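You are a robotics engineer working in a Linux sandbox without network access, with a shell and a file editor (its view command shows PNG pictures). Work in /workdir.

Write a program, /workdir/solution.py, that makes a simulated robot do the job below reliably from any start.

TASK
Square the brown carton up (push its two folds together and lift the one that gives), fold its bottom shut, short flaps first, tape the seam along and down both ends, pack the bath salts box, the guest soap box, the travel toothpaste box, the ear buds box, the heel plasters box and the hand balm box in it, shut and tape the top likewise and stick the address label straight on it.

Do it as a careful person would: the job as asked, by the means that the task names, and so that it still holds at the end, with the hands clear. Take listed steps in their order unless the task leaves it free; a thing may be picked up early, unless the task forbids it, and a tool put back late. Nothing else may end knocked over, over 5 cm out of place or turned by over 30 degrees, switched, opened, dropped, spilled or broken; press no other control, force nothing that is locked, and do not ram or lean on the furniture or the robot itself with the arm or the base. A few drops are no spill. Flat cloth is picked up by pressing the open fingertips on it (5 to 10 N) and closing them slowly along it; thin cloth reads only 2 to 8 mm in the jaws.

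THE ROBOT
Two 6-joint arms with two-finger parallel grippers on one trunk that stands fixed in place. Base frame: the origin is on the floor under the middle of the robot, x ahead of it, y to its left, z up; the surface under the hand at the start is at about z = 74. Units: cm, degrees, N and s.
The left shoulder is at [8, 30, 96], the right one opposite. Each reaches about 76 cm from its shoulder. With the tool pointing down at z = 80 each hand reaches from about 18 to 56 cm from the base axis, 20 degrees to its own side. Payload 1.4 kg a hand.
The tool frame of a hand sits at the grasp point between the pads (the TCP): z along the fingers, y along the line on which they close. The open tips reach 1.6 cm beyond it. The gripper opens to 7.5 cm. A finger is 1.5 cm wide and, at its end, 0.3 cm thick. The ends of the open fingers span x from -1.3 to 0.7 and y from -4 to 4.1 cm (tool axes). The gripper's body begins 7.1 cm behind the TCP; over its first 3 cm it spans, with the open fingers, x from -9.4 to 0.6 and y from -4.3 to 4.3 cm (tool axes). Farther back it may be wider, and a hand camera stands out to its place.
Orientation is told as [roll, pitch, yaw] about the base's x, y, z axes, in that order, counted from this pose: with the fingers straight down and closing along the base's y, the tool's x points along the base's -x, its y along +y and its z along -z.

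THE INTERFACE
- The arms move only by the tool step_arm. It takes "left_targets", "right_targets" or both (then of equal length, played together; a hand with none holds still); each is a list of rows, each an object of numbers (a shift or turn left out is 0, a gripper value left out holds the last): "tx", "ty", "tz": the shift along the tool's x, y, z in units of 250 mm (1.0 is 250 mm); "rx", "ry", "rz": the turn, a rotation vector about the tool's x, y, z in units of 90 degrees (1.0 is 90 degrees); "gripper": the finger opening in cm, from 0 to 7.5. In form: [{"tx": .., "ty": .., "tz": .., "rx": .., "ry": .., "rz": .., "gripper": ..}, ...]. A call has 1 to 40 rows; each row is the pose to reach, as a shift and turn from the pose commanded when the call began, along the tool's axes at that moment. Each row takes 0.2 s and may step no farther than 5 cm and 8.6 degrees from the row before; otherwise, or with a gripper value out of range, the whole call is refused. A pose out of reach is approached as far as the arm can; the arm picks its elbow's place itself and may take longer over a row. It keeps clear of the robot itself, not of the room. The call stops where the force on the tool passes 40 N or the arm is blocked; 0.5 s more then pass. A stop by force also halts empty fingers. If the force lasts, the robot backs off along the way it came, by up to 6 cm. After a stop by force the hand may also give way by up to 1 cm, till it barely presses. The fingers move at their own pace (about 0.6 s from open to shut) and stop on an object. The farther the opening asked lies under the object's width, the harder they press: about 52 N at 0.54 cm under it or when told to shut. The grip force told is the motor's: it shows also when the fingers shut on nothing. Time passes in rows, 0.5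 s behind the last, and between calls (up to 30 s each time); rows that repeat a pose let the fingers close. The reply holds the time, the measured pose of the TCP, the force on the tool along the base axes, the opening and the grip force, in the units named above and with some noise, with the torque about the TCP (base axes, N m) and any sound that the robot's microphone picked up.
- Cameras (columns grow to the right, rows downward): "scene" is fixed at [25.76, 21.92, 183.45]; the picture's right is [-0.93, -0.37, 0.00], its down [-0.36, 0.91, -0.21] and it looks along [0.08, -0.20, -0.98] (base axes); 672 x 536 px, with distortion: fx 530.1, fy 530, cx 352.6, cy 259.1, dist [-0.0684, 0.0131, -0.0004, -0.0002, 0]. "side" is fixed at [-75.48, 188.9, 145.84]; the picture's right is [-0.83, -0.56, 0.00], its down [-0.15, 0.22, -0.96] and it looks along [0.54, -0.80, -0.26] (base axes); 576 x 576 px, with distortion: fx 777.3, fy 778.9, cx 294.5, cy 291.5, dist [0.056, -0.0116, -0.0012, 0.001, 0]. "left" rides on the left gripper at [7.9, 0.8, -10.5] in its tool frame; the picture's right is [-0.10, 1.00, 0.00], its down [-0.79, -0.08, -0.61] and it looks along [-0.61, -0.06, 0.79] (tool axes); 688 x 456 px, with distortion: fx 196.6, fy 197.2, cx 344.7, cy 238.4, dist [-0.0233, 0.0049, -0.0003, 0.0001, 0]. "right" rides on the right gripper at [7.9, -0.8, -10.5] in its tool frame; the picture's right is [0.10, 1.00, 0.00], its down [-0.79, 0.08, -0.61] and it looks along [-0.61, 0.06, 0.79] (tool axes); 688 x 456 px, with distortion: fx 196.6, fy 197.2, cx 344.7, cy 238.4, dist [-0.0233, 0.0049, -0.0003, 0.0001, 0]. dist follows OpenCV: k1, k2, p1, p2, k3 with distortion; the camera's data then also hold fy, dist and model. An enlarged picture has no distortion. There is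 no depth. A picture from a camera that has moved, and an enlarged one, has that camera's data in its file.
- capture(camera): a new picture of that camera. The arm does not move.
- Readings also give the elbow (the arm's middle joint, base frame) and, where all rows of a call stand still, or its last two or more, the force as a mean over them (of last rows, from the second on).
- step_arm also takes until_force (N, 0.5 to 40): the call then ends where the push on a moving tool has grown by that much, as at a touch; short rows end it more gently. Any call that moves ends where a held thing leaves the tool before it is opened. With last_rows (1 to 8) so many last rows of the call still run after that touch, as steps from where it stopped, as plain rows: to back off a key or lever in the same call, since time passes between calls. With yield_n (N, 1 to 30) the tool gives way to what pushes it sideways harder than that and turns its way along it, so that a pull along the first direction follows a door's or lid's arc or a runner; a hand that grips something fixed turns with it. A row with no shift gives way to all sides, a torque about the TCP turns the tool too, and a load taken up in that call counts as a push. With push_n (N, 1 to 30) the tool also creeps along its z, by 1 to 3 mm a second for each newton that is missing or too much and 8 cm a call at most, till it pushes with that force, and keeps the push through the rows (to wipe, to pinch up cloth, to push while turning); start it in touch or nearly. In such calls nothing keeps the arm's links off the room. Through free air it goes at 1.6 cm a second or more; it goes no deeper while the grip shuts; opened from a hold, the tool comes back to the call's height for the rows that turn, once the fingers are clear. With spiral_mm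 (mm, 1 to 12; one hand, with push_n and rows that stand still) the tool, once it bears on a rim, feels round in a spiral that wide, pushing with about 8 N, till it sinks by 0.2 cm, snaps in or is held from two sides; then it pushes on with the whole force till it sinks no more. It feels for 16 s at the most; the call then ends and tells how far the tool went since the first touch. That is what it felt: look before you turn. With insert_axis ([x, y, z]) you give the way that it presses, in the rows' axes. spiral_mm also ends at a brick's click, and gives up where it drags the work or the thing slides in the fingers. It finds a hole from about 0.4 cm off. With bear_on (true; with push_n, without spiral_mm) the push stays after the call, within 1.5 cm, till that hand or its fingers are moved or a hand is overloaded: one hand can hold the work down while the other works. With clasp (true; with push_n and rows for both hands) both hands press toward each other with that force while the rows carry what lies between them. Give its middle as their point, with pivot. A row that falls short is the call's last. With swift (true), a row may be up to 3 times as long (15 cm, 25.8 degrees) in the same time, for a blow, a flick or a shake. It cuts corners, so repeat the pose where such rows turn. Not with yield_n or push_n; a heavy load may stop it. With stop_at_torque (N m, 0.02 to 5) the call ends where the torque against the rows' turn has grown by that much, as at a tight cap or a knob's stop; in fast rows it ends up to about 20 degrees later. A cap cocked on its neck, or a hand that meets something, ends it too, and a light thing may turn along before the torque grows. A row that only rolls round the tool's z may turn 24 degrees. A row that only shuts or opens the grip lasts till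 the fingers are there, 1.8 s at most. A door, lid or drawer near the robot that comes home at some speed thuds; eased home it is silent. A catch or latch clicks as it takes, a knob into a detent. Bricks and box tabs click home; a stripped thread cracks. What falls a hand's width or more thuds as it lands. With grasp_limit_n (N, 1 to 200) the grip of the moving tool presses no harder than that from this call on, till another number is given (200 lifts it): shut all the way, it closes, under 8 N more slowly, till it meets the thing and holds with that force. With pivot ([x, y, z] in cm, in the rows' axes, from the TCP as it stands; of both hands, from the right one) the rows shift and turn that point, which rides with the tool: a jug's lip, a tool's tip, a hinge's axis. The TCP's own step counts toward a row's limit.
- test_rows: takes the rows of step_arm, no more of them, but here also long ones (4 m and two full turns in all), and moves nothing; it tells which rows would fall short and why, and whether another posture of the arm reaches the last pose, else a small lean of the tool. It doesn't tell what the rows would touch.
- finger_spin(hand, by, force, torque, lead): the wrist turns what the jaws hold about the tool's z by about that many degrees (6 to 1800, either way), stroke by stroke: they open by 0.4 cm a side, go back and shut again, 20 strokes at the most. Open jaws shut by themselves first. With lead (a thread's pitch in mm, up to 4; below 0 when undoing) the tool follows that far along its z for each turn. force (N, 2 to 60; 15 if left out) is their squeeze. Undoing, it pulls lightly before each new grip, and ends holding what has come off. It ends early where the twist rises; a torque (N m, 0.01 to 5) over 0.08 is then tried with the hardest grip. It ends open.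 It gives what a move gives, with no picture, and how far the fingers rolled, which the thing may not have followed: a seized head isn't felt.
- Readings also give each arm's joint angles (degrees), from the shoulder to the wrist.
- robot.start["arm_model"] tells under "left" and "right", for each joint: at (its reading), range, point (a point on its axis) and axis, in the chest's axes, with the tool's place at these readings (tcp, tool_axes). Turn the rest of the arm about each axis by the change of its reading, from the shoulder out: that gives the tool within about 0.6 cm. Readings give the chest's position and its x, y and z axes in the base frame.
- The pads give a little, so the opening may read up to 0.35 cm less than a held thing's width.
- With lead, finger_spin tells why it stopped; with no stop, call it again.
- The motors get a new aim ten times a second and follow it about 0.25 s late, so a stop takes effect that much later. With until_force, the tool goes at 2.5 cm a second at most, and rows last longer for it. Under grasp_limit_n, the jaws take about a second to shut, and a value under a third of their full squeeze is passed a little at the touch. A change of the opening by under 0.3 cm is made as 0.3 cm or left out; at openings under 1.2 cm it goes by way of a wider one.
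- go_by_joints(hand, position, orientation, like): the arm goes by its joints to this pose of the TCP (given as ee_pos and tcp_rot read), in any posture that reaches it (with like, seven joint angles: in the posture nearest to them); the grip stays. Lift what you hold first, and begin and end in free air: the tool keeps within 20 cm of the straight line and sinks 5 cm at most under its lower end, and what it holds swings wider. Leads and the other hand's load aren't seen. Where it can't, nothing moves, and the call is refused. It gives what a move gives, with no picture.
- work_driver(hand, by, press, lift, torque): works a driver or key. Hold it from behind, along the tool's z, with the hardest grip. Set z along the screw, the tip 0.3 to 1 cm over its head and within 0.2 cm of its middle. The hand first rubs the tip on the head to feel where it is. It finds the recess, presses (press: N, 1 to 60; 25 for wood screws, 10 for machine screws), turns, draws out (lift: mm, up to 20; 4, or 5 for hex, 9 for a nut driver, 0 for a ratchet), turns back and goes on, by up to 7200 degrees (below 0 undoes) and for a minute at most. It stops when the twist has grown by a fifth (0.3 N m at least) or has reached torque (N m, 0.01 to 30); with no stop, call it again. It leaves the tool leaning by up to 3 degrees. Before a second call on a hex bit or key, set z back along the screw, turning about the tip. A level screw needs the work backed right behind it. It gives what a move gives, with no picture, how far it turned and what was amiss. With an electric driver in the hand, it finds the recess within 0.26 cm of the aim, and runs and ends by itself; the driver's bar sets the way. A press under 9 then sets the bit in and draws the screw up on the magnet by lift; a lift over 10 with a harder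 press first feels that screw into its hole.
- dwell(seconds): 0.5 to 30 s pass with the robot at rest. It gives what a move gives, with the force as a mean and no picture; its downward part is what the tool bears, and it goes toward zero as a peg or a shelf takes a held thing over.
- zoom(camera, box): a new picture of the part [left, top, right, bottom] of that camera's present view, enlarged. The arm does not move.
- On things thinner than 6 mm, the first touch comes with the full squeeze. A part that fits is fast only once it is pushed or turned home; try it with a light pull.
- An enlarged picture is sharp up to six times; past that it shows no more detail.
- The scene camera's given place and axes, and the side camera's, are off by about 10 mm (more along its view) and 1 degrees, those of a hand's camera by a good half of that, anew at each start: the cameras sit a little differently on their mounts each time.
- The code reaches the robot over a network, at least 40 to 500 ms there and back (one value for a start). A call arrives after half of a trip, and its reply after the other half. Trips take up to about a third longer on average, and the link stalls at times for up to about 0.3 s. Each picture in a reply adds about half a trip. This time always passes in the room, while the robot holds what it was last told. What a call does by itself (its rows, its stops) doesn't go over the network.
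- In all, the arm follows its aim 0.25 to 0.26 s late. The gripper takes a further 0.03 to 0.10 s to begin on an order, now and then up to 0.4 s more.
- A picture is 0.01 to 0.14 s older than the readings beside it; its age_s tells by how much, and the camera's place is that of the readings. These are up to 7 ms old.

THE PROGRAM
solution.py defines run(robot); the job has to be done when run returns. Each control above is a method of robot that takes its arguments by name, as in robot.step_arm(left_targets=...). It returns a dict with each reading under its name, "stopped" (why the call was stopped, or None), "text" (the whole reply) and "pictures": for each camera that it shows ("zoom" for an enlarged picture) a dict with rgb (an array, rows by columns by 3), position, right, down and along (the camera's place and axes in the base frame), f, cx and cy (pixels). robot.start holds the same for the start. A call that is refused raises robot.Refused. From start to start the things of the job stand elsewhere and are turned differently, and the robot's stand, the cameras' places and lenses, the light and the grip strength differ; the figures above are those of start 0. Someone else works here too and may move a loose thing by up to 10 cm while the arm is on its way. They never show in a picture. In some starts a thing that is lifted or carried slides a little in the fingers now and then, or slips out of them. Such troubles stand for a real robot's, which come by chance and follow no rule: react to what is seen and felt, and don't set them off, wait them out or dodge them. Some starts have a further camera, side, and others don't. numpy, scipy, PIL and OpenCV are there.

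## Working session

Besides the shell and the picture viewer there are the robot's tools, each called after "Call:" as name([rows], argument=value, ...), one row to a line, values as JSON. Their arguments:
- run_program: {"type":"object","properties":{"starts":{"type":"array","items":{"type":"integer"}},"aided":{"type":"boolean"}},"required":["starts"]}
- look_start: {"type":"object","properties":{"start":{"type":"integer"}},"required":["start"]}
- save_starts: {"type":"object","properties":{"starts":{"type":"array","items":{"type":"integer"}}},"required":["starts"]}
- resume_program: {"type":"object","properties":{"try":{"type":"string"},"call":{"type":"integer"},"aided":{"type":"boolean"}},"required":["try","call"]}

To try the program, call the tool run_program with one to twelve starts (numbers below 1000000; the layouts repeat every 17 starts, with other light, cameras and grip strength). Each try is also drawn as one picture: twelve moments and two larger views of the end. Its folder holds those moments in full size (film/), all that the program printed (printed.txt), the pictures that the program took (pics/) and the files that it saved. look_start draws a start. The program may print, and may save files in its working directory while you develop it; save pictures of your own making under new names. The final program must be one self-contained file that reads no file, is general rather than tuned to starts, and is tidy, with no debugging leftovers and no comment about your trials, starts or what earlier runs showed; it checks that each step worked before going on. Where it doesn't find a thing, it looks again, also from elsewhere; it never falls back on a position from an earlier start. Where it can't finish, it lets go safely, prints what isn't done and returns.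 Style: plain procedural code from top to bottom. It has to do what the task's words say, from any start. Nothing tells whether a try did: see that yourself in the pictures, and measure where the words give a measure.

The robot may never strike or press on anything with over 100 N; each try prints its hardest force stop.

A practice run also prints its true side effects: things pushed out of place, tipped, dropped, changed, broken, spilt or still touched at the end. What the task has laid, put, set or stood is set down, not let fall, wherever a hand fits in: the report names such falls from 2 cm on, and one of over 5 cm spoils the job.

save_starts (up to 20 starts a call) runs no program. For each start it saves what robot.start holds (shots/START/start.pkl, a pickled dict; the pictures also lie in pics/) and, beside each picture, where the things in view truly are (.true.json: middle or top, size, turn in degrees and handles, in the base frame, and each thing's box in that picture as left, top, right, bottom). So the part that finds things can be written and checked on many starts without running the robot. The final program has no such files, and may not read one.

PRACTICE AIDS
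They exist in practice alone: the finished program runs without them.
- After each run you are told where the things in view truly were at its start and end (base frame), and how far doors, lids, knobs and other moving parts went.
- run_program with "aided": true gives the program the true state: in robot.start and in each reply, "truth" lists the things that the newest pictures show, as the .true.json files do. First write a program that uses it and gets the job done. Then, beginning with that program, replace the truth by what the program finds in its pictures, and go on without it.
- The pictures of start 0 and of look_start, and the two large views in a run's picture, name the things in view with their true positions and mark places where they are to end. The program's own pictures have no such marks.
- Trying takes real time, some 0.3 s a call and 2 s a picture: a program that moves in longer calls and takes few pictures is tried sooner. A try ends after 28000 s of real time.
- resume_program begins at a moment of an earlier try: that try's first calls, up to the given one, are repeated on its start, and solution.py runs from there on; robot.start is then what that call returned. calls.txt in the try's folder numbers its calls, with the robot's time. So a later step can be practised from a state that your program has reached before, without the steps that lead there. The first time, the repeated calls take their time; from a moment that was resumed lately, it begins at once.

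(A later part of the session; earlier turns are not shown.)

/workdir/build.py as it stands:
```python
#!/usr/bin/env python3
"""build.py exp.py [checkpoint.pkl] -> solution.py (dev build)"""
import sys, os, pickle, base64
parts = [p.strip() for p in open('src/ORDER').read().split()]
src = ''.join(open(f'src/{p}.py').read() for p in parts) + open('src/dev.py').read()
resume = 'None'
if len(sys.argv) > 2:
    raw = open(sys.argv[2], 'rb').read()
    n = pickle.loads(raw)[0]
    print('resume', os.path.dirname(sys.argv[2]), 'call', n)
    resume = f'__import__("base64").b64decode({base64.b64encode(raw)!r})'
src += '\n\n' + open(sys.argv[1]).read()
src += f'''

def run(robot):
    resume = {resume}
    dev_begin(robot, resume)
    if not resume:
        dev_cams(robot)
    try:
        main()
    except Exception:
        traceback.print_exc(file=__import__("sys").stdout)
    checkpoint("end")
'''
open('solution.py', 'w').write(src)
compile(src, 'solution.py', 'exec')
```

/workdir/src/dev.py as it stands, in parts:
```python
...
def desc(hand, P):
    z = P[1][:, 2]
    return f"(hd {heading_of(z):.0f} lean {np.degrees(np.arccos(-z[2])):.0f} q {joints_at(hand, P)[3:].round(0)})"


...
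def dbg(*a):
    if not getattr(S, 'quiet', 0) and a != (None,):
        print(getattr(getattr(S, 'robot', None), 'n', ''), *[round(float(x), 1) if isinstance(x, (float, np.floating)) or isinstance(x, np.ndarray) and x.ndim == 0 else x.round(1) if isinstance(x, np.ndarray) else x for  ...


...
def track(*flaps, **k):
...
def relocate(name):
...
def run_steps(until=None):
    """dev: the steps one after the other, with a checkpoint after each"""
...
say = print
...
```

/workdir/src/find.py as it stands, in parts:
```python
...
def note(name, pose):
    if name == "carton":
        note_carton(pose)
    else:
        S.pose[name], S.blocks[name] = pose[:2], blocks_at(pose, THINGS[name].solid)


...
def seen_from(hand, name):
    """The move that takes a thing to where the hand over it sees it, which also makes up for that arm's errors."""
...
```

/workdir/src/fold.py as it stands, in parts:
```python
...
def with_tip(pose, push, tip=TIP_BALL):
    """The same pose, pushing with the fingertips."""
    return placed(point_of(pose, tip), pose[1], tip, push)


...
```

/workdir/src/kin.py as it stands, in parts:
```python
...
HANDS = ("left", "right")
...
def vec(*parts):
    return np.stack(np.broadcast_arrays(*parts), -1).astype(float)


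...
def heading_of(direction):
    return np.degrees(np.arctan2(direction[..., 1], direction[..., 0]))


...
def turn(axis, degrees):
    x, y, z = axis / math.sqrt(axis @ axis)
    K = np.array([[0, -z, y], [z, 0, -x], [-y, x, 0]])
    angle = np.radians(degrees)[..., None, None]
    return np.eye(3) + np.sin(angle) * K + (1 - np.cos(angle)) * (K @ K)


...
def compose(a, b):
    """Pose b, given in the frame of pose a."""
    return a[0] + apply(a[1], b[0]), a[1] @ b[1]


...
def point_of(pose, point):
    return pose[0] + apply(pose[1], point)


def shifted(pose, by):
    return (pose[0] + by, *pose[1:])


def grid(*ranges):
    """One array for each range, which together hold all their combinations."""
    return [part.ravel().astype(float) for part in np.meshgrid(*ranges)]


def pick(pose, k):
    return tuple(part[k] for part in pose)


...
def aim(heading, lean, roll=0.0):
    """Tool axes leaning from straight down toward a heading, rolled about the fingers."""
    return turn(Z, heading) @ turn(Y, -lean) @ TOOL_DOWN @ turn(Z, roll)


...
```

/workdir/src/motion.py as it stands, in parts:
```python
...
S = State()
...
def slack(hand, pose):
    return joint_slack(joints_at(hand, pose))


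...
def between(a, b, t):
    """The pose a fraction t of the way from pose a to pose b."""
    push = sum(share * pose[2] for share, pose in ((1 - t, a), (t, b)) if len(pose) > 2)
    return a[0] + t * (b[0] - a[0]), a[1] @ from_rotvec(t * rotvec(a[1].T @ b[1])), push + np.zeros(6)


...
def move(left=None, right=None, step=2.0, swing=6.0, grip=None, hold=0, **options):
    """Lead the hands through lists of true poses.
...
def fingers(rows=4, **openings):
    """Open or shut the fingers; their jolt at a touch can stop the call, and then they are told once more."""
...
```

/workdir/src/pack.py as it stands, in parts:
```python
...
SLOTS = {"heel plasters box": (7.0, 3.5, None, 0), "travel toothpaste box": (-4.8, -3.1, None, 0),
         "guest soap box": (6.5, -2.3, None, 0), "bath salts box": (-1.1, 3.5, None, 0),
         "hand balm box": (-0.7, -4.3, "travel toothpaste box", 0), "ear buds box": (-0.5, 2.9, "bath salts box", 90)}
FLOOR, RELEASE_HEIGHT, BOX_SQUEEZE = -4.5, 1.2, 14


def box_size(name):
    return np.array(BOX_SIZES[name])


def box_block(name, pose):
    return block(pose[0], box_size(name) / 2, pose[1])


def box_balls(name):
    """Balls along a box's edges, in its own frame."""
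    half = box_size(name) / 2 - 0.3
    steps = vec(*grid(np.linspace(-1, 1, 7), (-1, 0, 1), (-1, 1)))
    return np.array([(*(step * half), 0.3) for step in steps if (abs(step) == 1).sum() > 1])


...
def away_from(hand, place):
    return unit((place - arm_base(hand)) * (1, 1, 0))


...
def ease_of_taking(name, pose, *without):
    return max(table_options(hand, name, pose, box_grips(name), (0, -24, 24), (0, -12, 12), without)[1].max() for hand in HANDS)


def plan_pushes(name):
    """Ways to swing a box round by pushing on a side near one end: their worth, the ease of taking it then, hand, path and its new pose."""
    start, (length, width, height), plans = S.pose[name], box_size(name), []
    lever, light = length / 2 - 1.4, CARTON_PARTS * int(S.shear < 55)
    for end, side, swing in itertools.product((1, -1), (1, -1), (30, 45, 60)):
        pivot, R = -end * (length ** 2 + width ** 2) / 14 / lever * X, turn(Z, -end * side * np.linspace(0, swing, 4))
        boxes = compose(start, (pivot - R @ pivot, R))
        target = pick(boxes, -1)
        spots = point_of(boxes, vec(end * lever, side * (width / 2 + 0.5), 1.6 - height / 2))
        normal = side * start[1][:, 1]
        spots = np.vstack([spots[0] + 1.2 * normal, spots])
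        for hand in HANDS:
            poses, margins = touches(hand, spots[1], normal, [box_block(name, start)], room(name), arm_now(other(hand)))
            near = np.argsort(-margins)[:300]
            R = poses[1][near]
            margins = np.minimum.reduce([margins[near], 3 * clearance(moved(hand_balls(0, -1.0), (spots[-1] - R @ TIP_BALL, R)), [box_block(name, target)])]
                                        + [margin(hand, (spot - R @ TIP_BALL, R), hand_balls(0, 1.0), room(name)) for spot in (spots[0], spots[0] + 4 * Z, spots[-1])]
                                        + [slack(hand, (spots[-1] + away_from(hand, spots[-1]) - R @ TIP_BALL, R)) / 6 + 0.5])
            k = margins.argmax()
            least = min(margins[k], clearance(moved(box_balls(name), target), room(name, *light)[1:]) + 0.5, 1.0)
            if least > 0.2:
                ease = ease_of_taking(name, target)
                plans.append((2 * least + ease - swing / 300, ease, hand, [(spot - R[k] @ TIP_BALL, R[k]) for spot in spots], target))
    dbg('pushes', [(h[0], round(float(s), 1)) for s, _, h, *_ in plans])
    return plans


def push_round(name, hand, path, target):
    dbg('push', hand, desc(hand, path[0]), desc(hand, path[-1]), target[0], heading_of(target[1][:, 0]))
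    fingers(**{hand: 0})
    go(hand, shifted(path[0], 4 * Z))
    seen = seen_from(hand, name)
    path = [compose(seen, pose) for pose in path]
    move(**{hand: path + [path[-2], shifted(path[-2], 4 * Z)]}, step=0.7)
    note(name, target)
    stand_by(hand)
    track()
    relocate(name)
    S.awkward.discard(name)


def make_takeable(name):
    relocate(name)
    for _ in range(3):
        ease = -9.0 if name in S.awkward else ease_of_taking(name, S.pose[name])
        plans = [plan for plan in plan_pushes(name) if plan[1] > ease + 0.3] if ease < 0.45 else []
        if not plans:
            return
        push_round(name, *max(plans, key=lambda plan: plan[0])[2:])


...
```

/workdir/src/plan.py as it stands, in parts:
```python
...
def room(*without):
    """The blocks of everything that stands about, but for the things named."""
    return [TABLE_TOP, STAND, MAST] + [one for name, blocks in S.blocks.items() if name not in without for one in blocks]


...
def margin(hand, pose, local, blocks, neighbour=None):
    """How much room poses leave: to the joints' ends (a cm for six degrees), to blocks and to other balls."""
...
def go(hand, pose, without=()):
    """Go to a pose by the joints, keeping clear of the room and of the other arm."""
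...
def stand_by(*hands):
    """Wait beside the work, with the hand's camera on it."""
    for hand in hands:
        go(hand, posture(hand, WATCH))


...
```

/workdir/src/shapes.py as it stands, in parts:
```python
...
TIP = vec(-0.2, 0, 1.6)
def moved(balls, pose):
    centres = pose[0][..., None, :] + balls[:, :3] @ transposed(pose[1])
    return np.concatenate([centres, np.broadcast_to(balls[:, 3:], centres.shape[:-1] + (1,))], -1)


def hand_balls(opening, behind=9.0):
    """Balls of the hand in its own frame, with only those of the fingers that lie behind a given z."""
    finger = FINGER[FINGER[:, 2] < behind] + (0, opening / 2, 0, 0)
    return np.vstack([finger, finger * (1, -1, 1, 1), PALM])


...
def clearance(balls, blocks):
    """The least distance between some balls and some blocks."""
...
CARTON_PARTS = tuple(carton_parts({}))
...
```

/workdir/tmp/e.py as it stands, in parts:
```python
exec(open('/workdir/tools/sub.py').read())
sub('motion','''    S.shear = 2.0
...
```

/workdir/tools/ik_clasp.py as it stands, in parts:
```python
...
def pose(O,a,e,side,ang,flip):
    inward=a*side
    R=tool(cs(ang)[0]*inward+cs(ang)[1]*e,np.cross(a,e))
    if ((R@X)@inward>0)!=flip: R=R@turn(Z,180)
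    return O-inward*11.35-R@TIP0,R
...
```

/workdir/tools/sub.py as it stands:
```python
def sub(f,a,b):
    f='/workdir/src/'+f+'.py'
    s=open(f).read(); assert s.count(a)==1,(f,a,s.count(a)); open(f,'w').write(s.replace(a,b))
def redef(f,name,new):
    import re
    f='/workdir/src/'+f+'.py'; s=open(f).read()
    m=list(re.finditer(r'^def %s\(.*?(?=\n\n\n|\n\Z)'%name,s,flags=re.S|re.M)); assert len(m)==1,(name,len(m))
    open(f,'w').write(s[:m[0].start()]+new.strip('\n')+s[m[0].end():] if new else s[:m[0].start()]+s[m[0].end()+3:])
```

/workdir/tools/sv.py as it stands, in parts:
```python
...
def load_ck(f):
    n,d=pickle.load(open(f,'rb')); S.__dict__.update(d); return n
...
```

View /workdir/tmp/a.png

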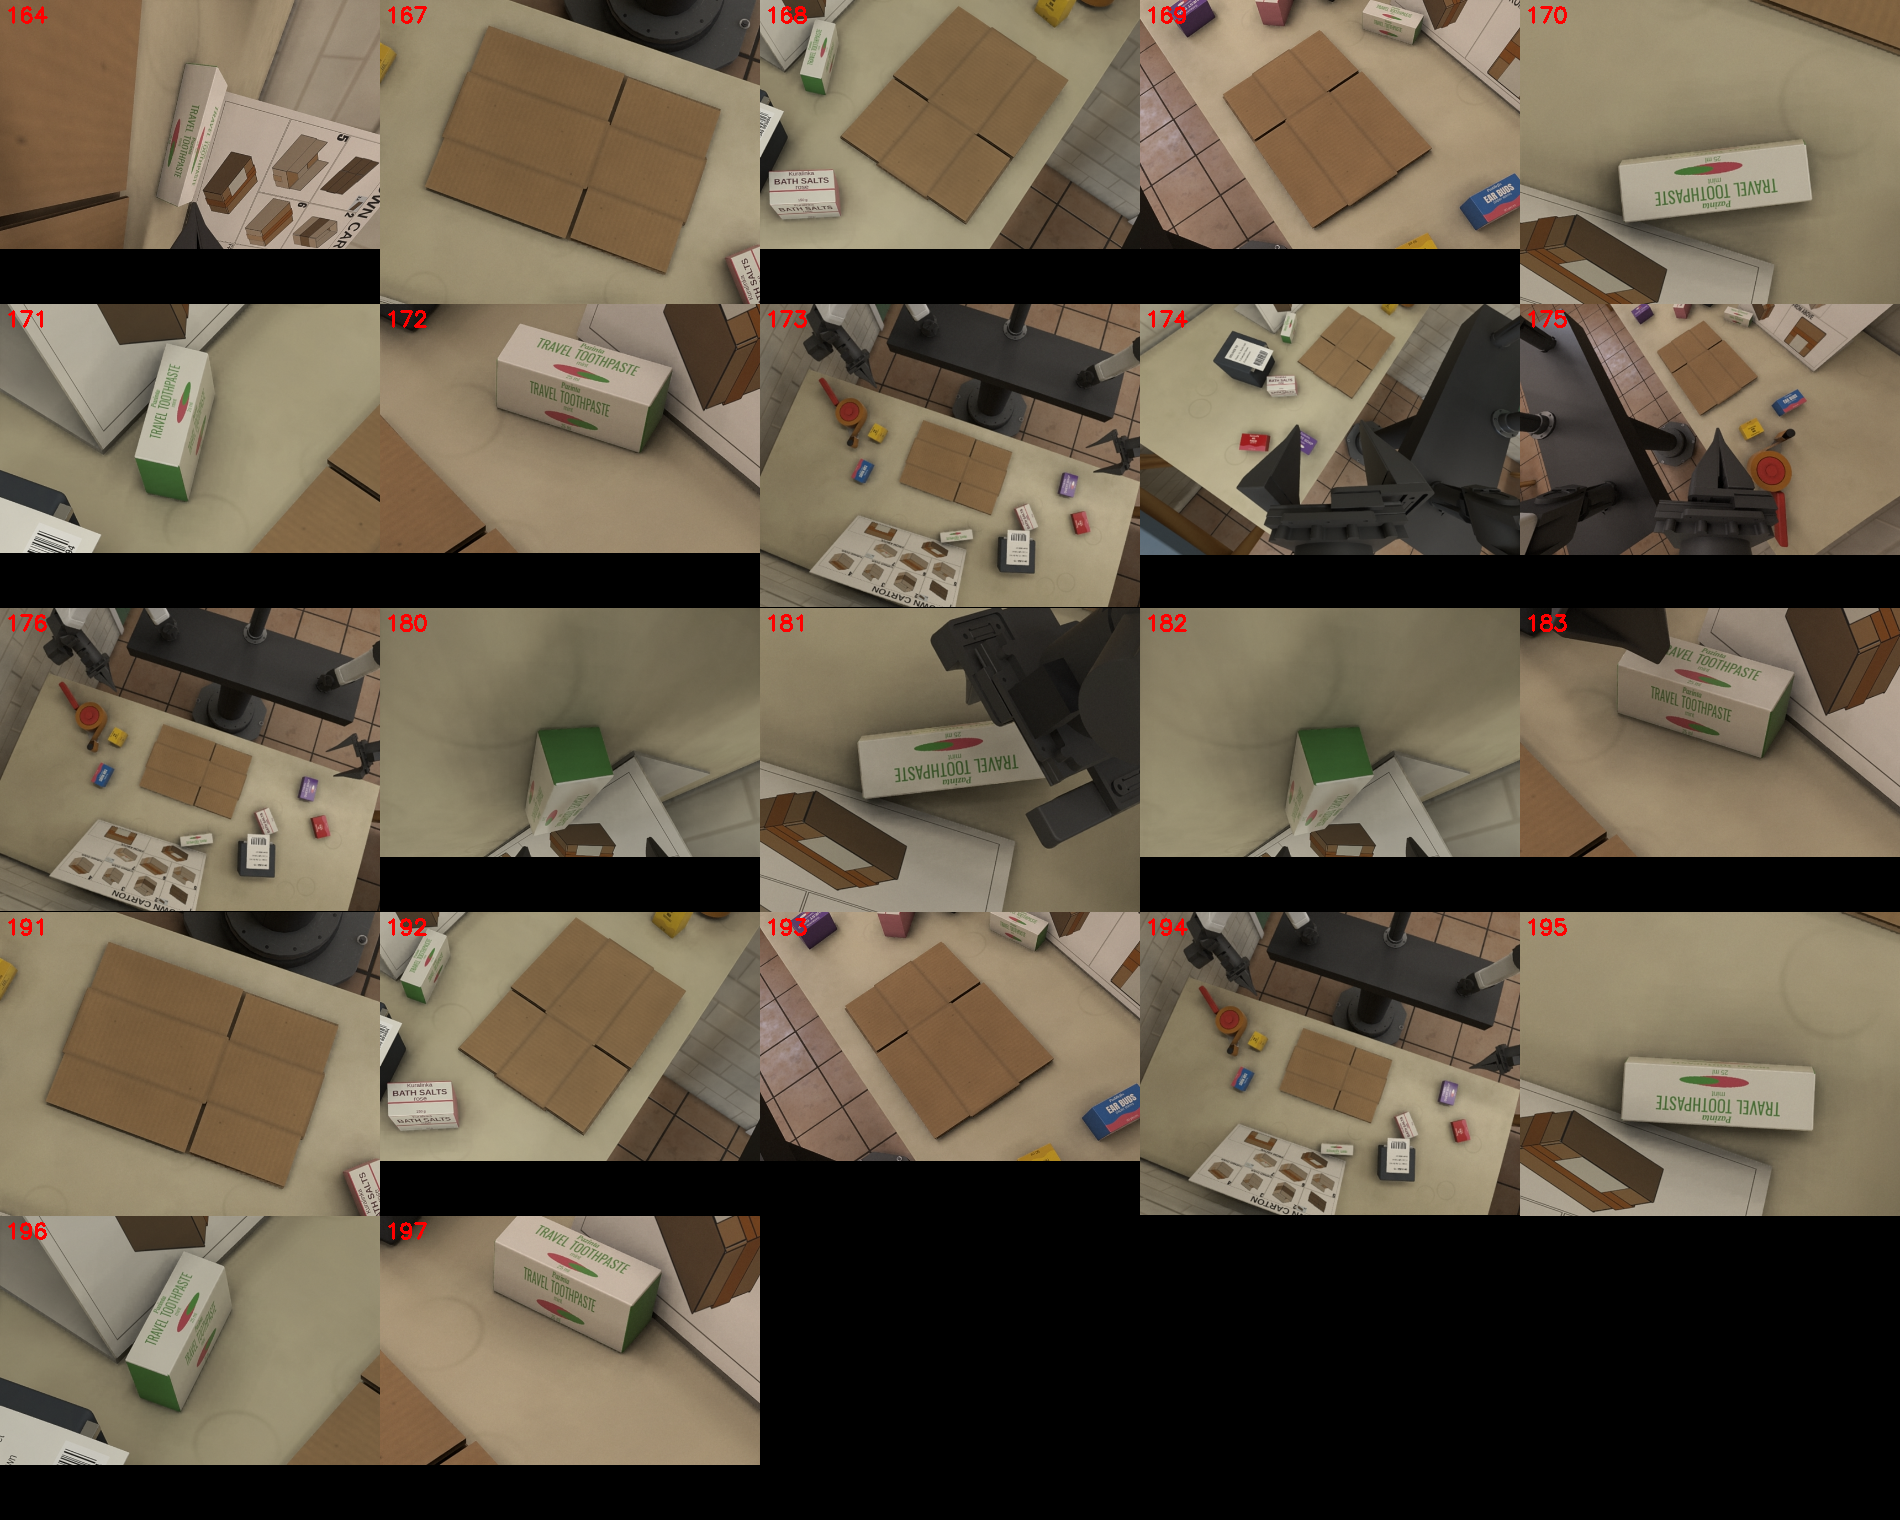

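```bash
cd /workdir && export OMP_NUM_THREADS=1 OPENBLAS_NUM_THREADS=1 && grep -n "^def aim" -A8 src/kin.py; grep -n "^def with_tip\|^def touches\|^def best_touch\|^TIP_BALL" -A13 src/fold.py | cut -d- -f2- | head -60; cat > tmp/q5.py <<'EOF'
exec(open('/workdir/tools/sv.py').read())
def plan_drags(name):
    start, (length, width, height), plans = S.pose[name], box_size(name), []
    place, lean, skew, side = grid((-1, 0, 1), range(-66, 67, 3), (-20, -10, 0, 10, 20), (90, -90))
    R = aim(side + skew, lean)
    grips = vec(place * (length / 2 - 3.2), 0, height / 2 + 0.1) - R @ TIP, R
    local = hand_balls(3.5)
    for hand in HANDS:
        first = np.minimum(margin(hand, compose(start, grips), local, room(name)), slack(hand, shifted(compose(start, grips), away_from(hand, start[0]))) / 6 + 0.5)
        first = np.minimum(first, 3 + 5*clearance(moved(hand_balls(3.5, 0.0), compose(start, grips)), [box_block(name, start)]))
        say(hand, 'first', first.max(), [x[first.argmax()] for x in (place, lean, skew, side)], 'no skew', first[skew==0].max())
        best = np.argsort(-first)[:60]
        for back, aside, swing in itertools.product((2, 4, 6), (-6, 0, 6), (-50, -35, 35, 50)):
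            target = start[0] + vec(-back, aside, 0), turn(Z, swing) @ start[1]
            margins = np.minimum(first[best], margin(hand, compose(target, pick(grips, best)), local, room(name)))
            k = np.argmax(np.minimum(margins, 1) - abs(skew[best]) / 40)
            shove = -clearance(moved(box_balls(name), target), room(name)[1:])
            if margins[k] > 0.2 and clearance(moved(box_balls(name), target), room(name, *CARTON_PARTS)[1:]) > 1:
                plans.append((round(ease_of_taking(name, target),2), round(ease_of_taking(name, target,*CARTON_PARTS),2), hand, back, aside, swing, round(margins[k],1), round(shove,1), lean[best[k]], skew[best[k]]))
    return plans
for d in ['113_start39','110_start19','113_start29','113_start48','110_start31']:
    load_ck(f'runs/{d}/ck_02.pkl'); S.robot=None
    for name in SLOTS:
        e=ease_of_taking(name,S.pose[name])
        if e<0.45:
            say('==',d,name,S.pose[name][0],round(heading_of(S.pose[name][1][:,0])),'ease',round(e,2)); t=time.time()
            P=plan_drags(name); say(len(P),round(time.time()-t),'s')
            for p in sorted(P,reverse=True)[:4]: say('   ',*p)
EOF
python3 tmp/q5.py
```

```text
124:def aim(heading, lean, roll=0.0):
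125-    """Tool axes leaning from straight down toward a heading, rolled about the fingers."""
126-    return turn(Z, heading) @ turn(Y, -lean) @ TOOL_DOWN @ turn(Z, roll)
127-
128-
129-def arm_base(hand):
130-    return np.array([6.0, 30.0 * SIDE[hand], 96.0])
131-
132-
0.2, 0, 1.1)
FORK, SPREAD = 3.5, 6.5
BREAK_ANGLES = (0, 15, 30, 45, 60, 75, 90)
BREAK_REACH = (6.0, 6.0, 6.2, 6.3, 6.0, 5.6, 5.3)
INTO_PINCH, OVER_FLAP = -1.2 * Z, 3.0 * Z


12:def with_tip(pose, push, tip=TIP_BALL):
    """The same pose, pushing with the fingertips."""
    return placed(point_of(pose, tip), pose[1], tip, push)


def facing(face):
    pair = SHORT_FACES if face in SHORT_FACES else LONG_FACES
    return pair[face == pair[0]]


def outward(face):
    return S.pose["carton"][1] @ wall_frame(face, S.shear)[1]


-
59:def touches(hand, spot, normal, touched, blocks, rival, R=ORIENTATIONS, opening=0.0):
    """All poses with the fingertips at a spot on some blocks' face, and their margins."""
    R = R[R[:, :, 2] @ normal < -0.25]
    poses = spot - R @ TIP_BALL, R
    return poses, np.minimum(margin(hand, poses, hand_balls(opening, 1.0), blocks, rival),
                             3 * clearance(moved(hand_balls(opening, -1.0), poses), touched))


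67:def best_touch(hand, spot, normal, rival, shifts=()):
    """The pose that presses most squarely on a spot of the carton and leaves room, also for these shifts, and its margin."""
    poses, margins = touches(hand, spot, normal, room(), room(*CARTON_PARTS), rival)
    margins = np.minimum.reduce([margins] + [slack(hand, shifted(poses, by)) / 6 for by in (4 * normal, *shifts)])
    k = np.argmax(np.minimum(margins, 2.0) - poses[1][:, :, 2] @ normal)
    return pick(poses, k), margins[k]


def ghost(spot, out):
    """Balls about where a hand will be that reaches for a spot from outside and above."""
    return np.array([(*(spot + d * unit(out + 1.5 * Z)), d / 3) for d in (1, 4, 8, 12)])


def push_flap(hand, face, end, path, tip, holding):
== 113_start39 travel toothpaste box [70.24  3.64 75.4 ] 87 ease -1.92
left first 1.9744310331088126 [1.0, 51.0, -20.0, -90.0] no skew 1.0577798697421255
right first -0.8581555796549738 [-1.0, 57.0, 20.0, -90.0] no skew -1.8255534713521542
30 2 s
    1.5 1.5 left 4 6 50 1.6 0.3 51.0 -10.0
    1.49 1.49 left 2 6 50 1.7 -0.2 51.0 -20.0
    1.14 1.5 left 6 6 50 1.6 0.3 51.0 -10.0
    1.05 1.21 left 4 6 35 1.1 0.3 51.0 0.0
== 110_start19 travel toothpaste box [67.43 -0.12 75.4 ] 84 ease -0.05
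left first 2.4390804346593145 [0.0, 51.0, -20.0, -90.0] no skew 2.4390804346593145
right first 2.4939339828220257 [-1.0, 45.0, 20.0, -90.0] no skew 1.9624960461380745
47 4 s
    1.5 1.5 right 6 0 -35 1.6 0.3 48.0 10.0
    1.5 1.5 right 6 0 -50 0.9 0.3 54.0 20.0
    1.5 1.5 right 4 -6 -50 1.4 0.3 45.0 20.0
    1.5 1.5 right 2 -6 -50 1.4 0.3 48.0 20.0
== 113_start29 ear buds box [66.83  0.21 75.9 ] 106 ease 0.04
left first 1.6907176548073264 [0.0, 54.0, -20.0, -90.0] no skew -0.8621449392201501
right first 2.84681434758343 [-1.0, 48.0, 10.0, -90.0] no skew 2.5370270421696084
55 4 s
    1.5 1.5 right 2 6 50 0.8 0.3 57.0 0.0
    1.5 1.5 right 2 6 35 2.0 0.3 51.0 0.0
    1.5 1.5 right 2 0 50 1.9 0.3 51.0 0.0
    1.5 1.5 left 2 6 35 0.8 0.3 57.0 -20.0
== 113_start48 travel toothpaste box [71.53  7.09 75.4 ] 100 ease -0.11
left first 1.9599503593711312 [1.0, 48.0, -20.0, -90.0] no skew 0.7465335176314731
right first -1.8255534713521542 [-1.0, 66.0, 10.0, -90.0] no skew -6.376735346127934
28 2 s
    1.5 1.5 left 6 6 50 2.0 0.3 48.0 -20.0
    1.5 1.5 left 6 6 35 1.5 -0.4 51.0 -10.0
    1.5 1.5 left 6 0 35 1.3 0.3 51.0 -10.0
    1.5 1.5 left 4 6 50 2.0 -0.5 48.0 -20.0
== 113_start48 ear buds box [ 68.83 -10.88  75.9 ] 97 ease 0.13
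left first -6.317388361807787 [-1.0, -63.0, 20.0, 90.0] no skew -6.317388361807787
right first 3.4939339828220257 [-1.0, 45.0, 0.0, -90.0] no skew 3.4939339828220257
36 3 s
    1.5 1.5 right 6 6 50 2.7 0.3 45.0 0.0
    1.5 1.5 right 6 6 -50 1.7 0.3 51.0 10.0
    1.5 1.5 right 6 0 50 3.2 -0.5 45.0 0.0
    1.5 1.5 right 6 0 -35 3.5 -1.3 45.0 0.0
== 110_start31 travel toothpaste box [71.19  7.02 75.4 ] 100 ease -0.11
left first 1.9455460141157648 [1.0, 48.0, -20.0, -90.0] no skew 0.9011694482562902
right first -1.0079134634621343 [-1.0, 60.0, 20.0, -90.0] no skew -1.8255534713521542
28 2 s
    1.5 1.5 left 6 6 50 1.9 0.3 48.0 -20.0
    1.5 1.5 left 6 6 35 0.8 -0.2 54.0 0.0
    1.5 1.5 left 6 0 35 1.5 0.3 51.0 -10.0
    1.5 1.5 left 4 6 50 1.9 -0.4 48.0 -20.0
== 110_start31 ear buds box [ 68.46 -10.94  75.9 ] 97 ease 0.13
left first -6.3411638082629675 [-1.0, -66.0, 20.0, 90.0] no skew -6.3411638082629675
right first 3.521834674781741 [-1.0, 42.0, 0.0, -90.0] no skew 3.521834674781741
36 3 s
    1.5 1.5 right 6 6 50 3.2 0.3 42.0 0.0
    1.5 1.5 right 6 6 -50 1.8 0.3 45.0 10.0
    1.5 1.5 right 6 0 50 3.5 -0.3 42.0 0.0
    1.5 1.5 right 6 0 -50 2.6 -0.5 42.0 0.0
```

```bash
cd /workdir && export OMP_NUM_THREADS=1 OPENBLAS_NUM_THREADS=1 && python3 - <<'EOF'
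exec(open('/workdir/tools/sub.py').read())
redef('pack','plan_pushes','''def plan_drags(name):
    """Ways to draw a box along and round under both fingertips: their worth, the ease of taking it then, hand, touch and target."""
    start, (length, width, height), plans = S.pose[name], box_size(name), []
    place, lean, skew, side = grid((-1, 0, 1), range(-66, 67, 3), (-20, -10, 0, 10, 20), (90, -90))
    R, local = aim(side + skew, lean), hand_balls(DRAG_OPENING)
    grips = vec(place * max(length / 2 - 3.2, 0), np.sign(side * lean) * width / 8, height / 2) - R @ TIP, R
    poses, obstacles = compose(start, grips), room(name, *CARTON_PARTS * int(S.shear < 55))[1:]
    for hand in HANDS:
        first = np.minimum.reduce([margin(hand, poses, local, room(name)), slack(hand, shifted(poses, away_from(hand, start[0]))) / 6 + 0.5,
                                   5 * clearance(moved(hand_balls(DRAG_OPENING, 0.0), poses), [box_block(name, start)])])
        best = np.argsort(-first)[:60]
        for back, aside, swing in itertools.product((0, 3, 6), (-6, 0, 6), (-50, -35, 0, 35, 50)):
            target = start[0] + vec(-back, aside, 0), turn(Z, swing) @ start[1]
            margins = np.minimum(first[best], margin(hand, compose(target, pick(grips, best)), local, room(name)))
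            scores = 2 * np.minimum(margins, 1) - abs(skew[best]) / 30
            free = min(clearance(moved(box_balls(name), between(start, target, t)), obstacles) for t in (0.5, 1))
            if margins.max() > 0.2 and free > 0.5 and target[0][0] > S.near_edge + 4:
                ease = ease_of_taking(name, target)
                worth = scores.max() + 2 * ease - abs(swing) / 100 - math.hypot(back, aside) / 25
                plans.append((worth, ease, hand, pick(grips, best[scores.argmax()]), target))
    return plans
''')
redef('pack','push_round','''def drag_box(name, hand, grip, target):
    path = [compose(between(S.pose[name], target, t), grip) for t in np.linspace(0, 1, 4)]
    dbg('drag', name, hand, desc(hand, path[0]), desc(hand, path[-1]), target[0], heading_of(target[1][:, 0]))
    fingers(**{hand: DRAG_OPENING})
    go(hand, shifted(path[0], 4 * Z))
    seen = seen_from(hand, name)
    path = [compose(seen, pose) for pose in path]
    pressing = [with_tip(pose, -DRAG_FORCE * Z) for pose in path]
    move(**{hand: [shifted(path[0], 3 * Z), path[0], *pressing, path[-1], shifted(path[-1], 4 * Z)]}, step=0.7, swing=4.0)
    note(name, target)
    stand_by(hand)
    track()
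    relocate(name)
    S.awkward.discard(name)
''')
sub('pack','''for plan in plan_pushes(name) if''','''for plan in plan_drags(name) if''')
sub('pack','''        push_round(name, *max(''','''        drag_box(name, *max(''')
sub('pack','''FLOOR, RELEASE_HEIGHT, BOX_SQUEEZE = -4.5, 1.2, 14
''','''FLOOR, RELEASE_HEIGHT, BOX_SQUEEZE = -4.5, 1.2, 14
DRAG_OPENING, DRAG_FORCE = 3.5, 8
''')
sub('pack','''        ease = -9.0 if name in S.awkward else ease_of_taking(name, S.pose[name])
        plans = [plan for plan in plan_drags(name) if plan[1] > ease + 0.3] if ease < 0.45 else []''','''        ease = -9.0 if name in S.awkward else ease_of_taking(name, S.pose[name])
        plans = [plan for plan in plan_drags(name) if plan[1] > ease + 0.3] if ease < 0.7 else []''')
EOF
cat > tmp/q5.py <<'EOF'
exec(open('/workdir/tools/sv.py').read())
for d in ['113_start39','110_start19','113_start29','113_start48']:
    load_ck(f'runs/{d}/ck_02.pkl'); S.robot=None
    for name in SLOTS:
        e=ease_of_taking(name,S.pose[name])
        if e<0.7:
            t=time.time(); P=plan_drags(name); w,e2,h,g,T=max(P,key=lambda p:p[0])
            say(d,name,S.pose[name][0],round(heading_of(S.pose[name][1][:,0])),'ease',round(e,2),len(P),round(time.time()-t),'s ->',round(w,1),round(e2,1),h,T[0],round(heading_of(T[1][:,0])),point_of(g,TIP),desc(h,compose(S.pose[name],g)),desc(h,compose(T,g)))
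EOF
python3 tmp/q5.py; cat exp/all.py; grep -n "def run_steps" -A28 src/dev.py
```

```text
113_start39 travel toothpaste box [70.24  3.64 75.4 ] 87 ease -1.92 35 1 s -> 3.9 1.5 left [67.24  9.64 75.4 ] 137 [ 2.55 -0.43  1.4 ] (hd -13 lean 51 q [12. -5. -6.]) (hd 37 lean 51 q [ 42. -42. -52.])
110_start19 travel toothpaste box [67.43 -0.12 75.4 ] 84 ease -0.05 64 3 s -> 4.4 1.5 left [61.43 -0.12 75.4 ] 49 [ 0.   -0.43  1.4 ] (hd -6 lean 54 q [ 10. -19. -15.]) (hd -41 lean 54 q [-9. 13.  9.])
110_start19 ear buds box [ 67.1 -37.7  75.9] 73 ease 0.49 45 2 s -> 4.5 1.5 right [ 64.1 -37.7  75.9] 38 [ 0.7 -0.6  1.9] (hd -17 lean 36 q [24.  5. 11.]) (hd -52 lean 36 q [37. 26. 45.])
113_start29 ear buds box [66.83  0.21 75.9 ] 106 ease 0.04 69 3 s -> 4.4 1.5 right [63.83  0.21 75.9 ] 156 [-0.7 -0.6  1.9] (hd 16 lean 51 q [10.  9.  6.]) (hd 66 lean 51 q [ 28. -34. -34.])
113_start48 travel toothpaste box [71.53  7.09 75.4 ] 100 ease -0.11 32 1 s -> 4.1 1.5 left [65.53  7.09 75.4 ] 135 [ 2.55 -0.43  1.4 ] (hd 0 lean 51 q [ 14. -17. -12.]) (hd 35 lean 51 q [ 40. -45. -52.])
113_start48 ear buds box [ 68.83 -10.88  75.9 ] 97 ease 0.13 44 2 s -> 4.6 1.5 right [ 68.83 -10.88  75.9 ] 62 [-0.7 -0.6  1.9] (hd 7 lean 54 q [-5.  7.  9.]) (hd -28 lean 54 q [28. 38. 40.])
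def main():
    run_steps()
290:def run_steps(until=None):
291-    """dev: the steps one after the other, with a checkpoint after each"""
292-    if 'step' not in S.__dict__:
293-        begin_seeing(); S.step = 0
294-    while S.step < (until or len(STEPS)):
295-        what, step, *args = STEPS[S.step]
296-        t = time.process_time()
297-        if not attempt(step, *args):
298-            say('GAVE UP', what); return
299-        if S.step == 0: print(errors()); REC.clear()
300-        S.step += 1
301-        print(f'DONE {what} cpu {time.process_time() - t:.0f}', end=' '); checkpoint(f'{S.step:02d}')
302-    snap('9999', S.pose['carton'][0], 34, ('scene',))
303-    say('ALL DONE')
304-
305-
306-say = print
307-
308-
309-def print(*a, **k):
310-    with open('log.txt', 'a') as f: say(*a, **k, file=f) if 'file' not in k else say(*a, **k)
311-    if a and str(a[0]).startswith('Trouble'): say(S.robot.n, STEPS[S.step][0], *a)
312-
313-
314-def inspect_ends(tag=''):
315-    c, t = S.pose['carton'][0], seam_direction()
316-    snap(tag + '0', c, 34, ('scene',))
317-    for hand, sign in (('right', -1), ('left', 1)):
318-        wall = c + sign * LONG * t
```

```bash
cd /workdir && for s in 32 38 44 34; do echo "== $s"; grep -n -B3 "Trouble('a move was stopped')" runs/113_start$s/log.txt | cut -c1-230; done; grep -n "stopped in" runs/113_start34/log.txt | cut -c1-230
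```

```text
== 32
179-555 seen from left 79.6 [ 0.2 -0.1 -0.2] 0.0
180-557 gap 3.3 3.4 [0.1 0.1 0. ]
181-  [call 559 step_arm: stopped in row 6 (left hand): the held thing left the tool; the comman F [-3.1, 0.1, -1.8] [0.6, -0.1, -0.1]]
182:559 TROUBLE Trouble('a move was stopped') @ pack_box:2583 > shift_box:2524 > set_box_down:2513 > go:680 > move:322 > play:348  th=87.4 rb=90 [49.9, -11.1, 79.2] -64.0 90
--
228-682 in: bath  [-0.4 -0.8  1. ] -1 20 hand off [-0.5 -0.  -0.6]
229-683 in: bath  [-0.3 -0.5 -0.1] -6 3
230-  [call 684 step_arm: stopped in row 3 (right hand): the held thing left the tool; the comma F [0.1, 0.3, 0.6] [-0.4, 0.3, 0.9]]
231:684 TROUBLE Trouble('a move was stopped') @ pack_box:2587 > put_in_slot:2575 > move:322 > play:348  th=87.4 bb=90 fb=90 ft=-1 lb=90 lt=8 [50.1, -11.3, 79.2] -64.0 90
== 38
217-671 seen from right 80.4 [ 0.1  0.1 -0.3] 0.1
218-673 gap 5.1 5.2 [0.1 0.1 0.1]
219-  [call 674 step_arm: stopped in row 5 (right hand): the held thing left the tool; the comma F [0.6, -0.4, 0.4] [-3.8, -5.7, -1.2]]
220:674 TROUBLE Trouble('a move was stopped') @ pack_box:2586 > take_box:2437 > lift:702 > move:322 > play:348  th=87.4 bb=90 fb=90 lb=90 lt=9 [49.5, -10.1, 79.2] -69.0 90
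== 44
222-686 seen from right 78.7 [0.3 0.2 0.1] 0.1
223-688 gap 5.2 5.2 [0.1 0.2 0.1]
224-  [call 690 step_arm: stopped in row 5 (right hand): the held thing left the tool; the comma F [1.2, 1.9, 0.0] [0.3, 0.0, -1.8]]
225:690 TROUBLE Trouble('a move was stopped') @ pack_box:2587 > put_in_slot:2560 > go:680 > move:322 > play:348  th=87.4 fb=90 lb=90 lt=8 [50.1, -11.1, 79.2] -64.0 90
--
260-777 seen from right 78.3 [ 0.1  0.1 -0.3] 0.6
261-779 gap 5.5 5.6 [ 0.   0.1 -0.1]
262-  [call 781 step_arm: stopped in row 5 (right hand): the held thing left the tool; the comma F [0.5, 0.3, -0.5] [-0.1, -1.2, 1.1]]
263:781 TROUBLE Trouble('a move was stopped') @ pack_box:2587 > put_in_slot:2560 > go:680 > move:322 > play:348  th=87.4 rb=90 [50.2, -11.2, 79.2] -64.0 90
== 34
297:  [call 951 step_arm: stopped in row 1 (left hand): the force on the tool passed its limit a F [-0.1, -0.8, 0.7] [1.1, 0.1, 0.3]]
```

```bash
cd /workdir && cat > exp/t3.py <<'EOF'
def main():
    run_steps(3)
EOF
python3 build.py exp/t3.py
```

```text
(no output)
```

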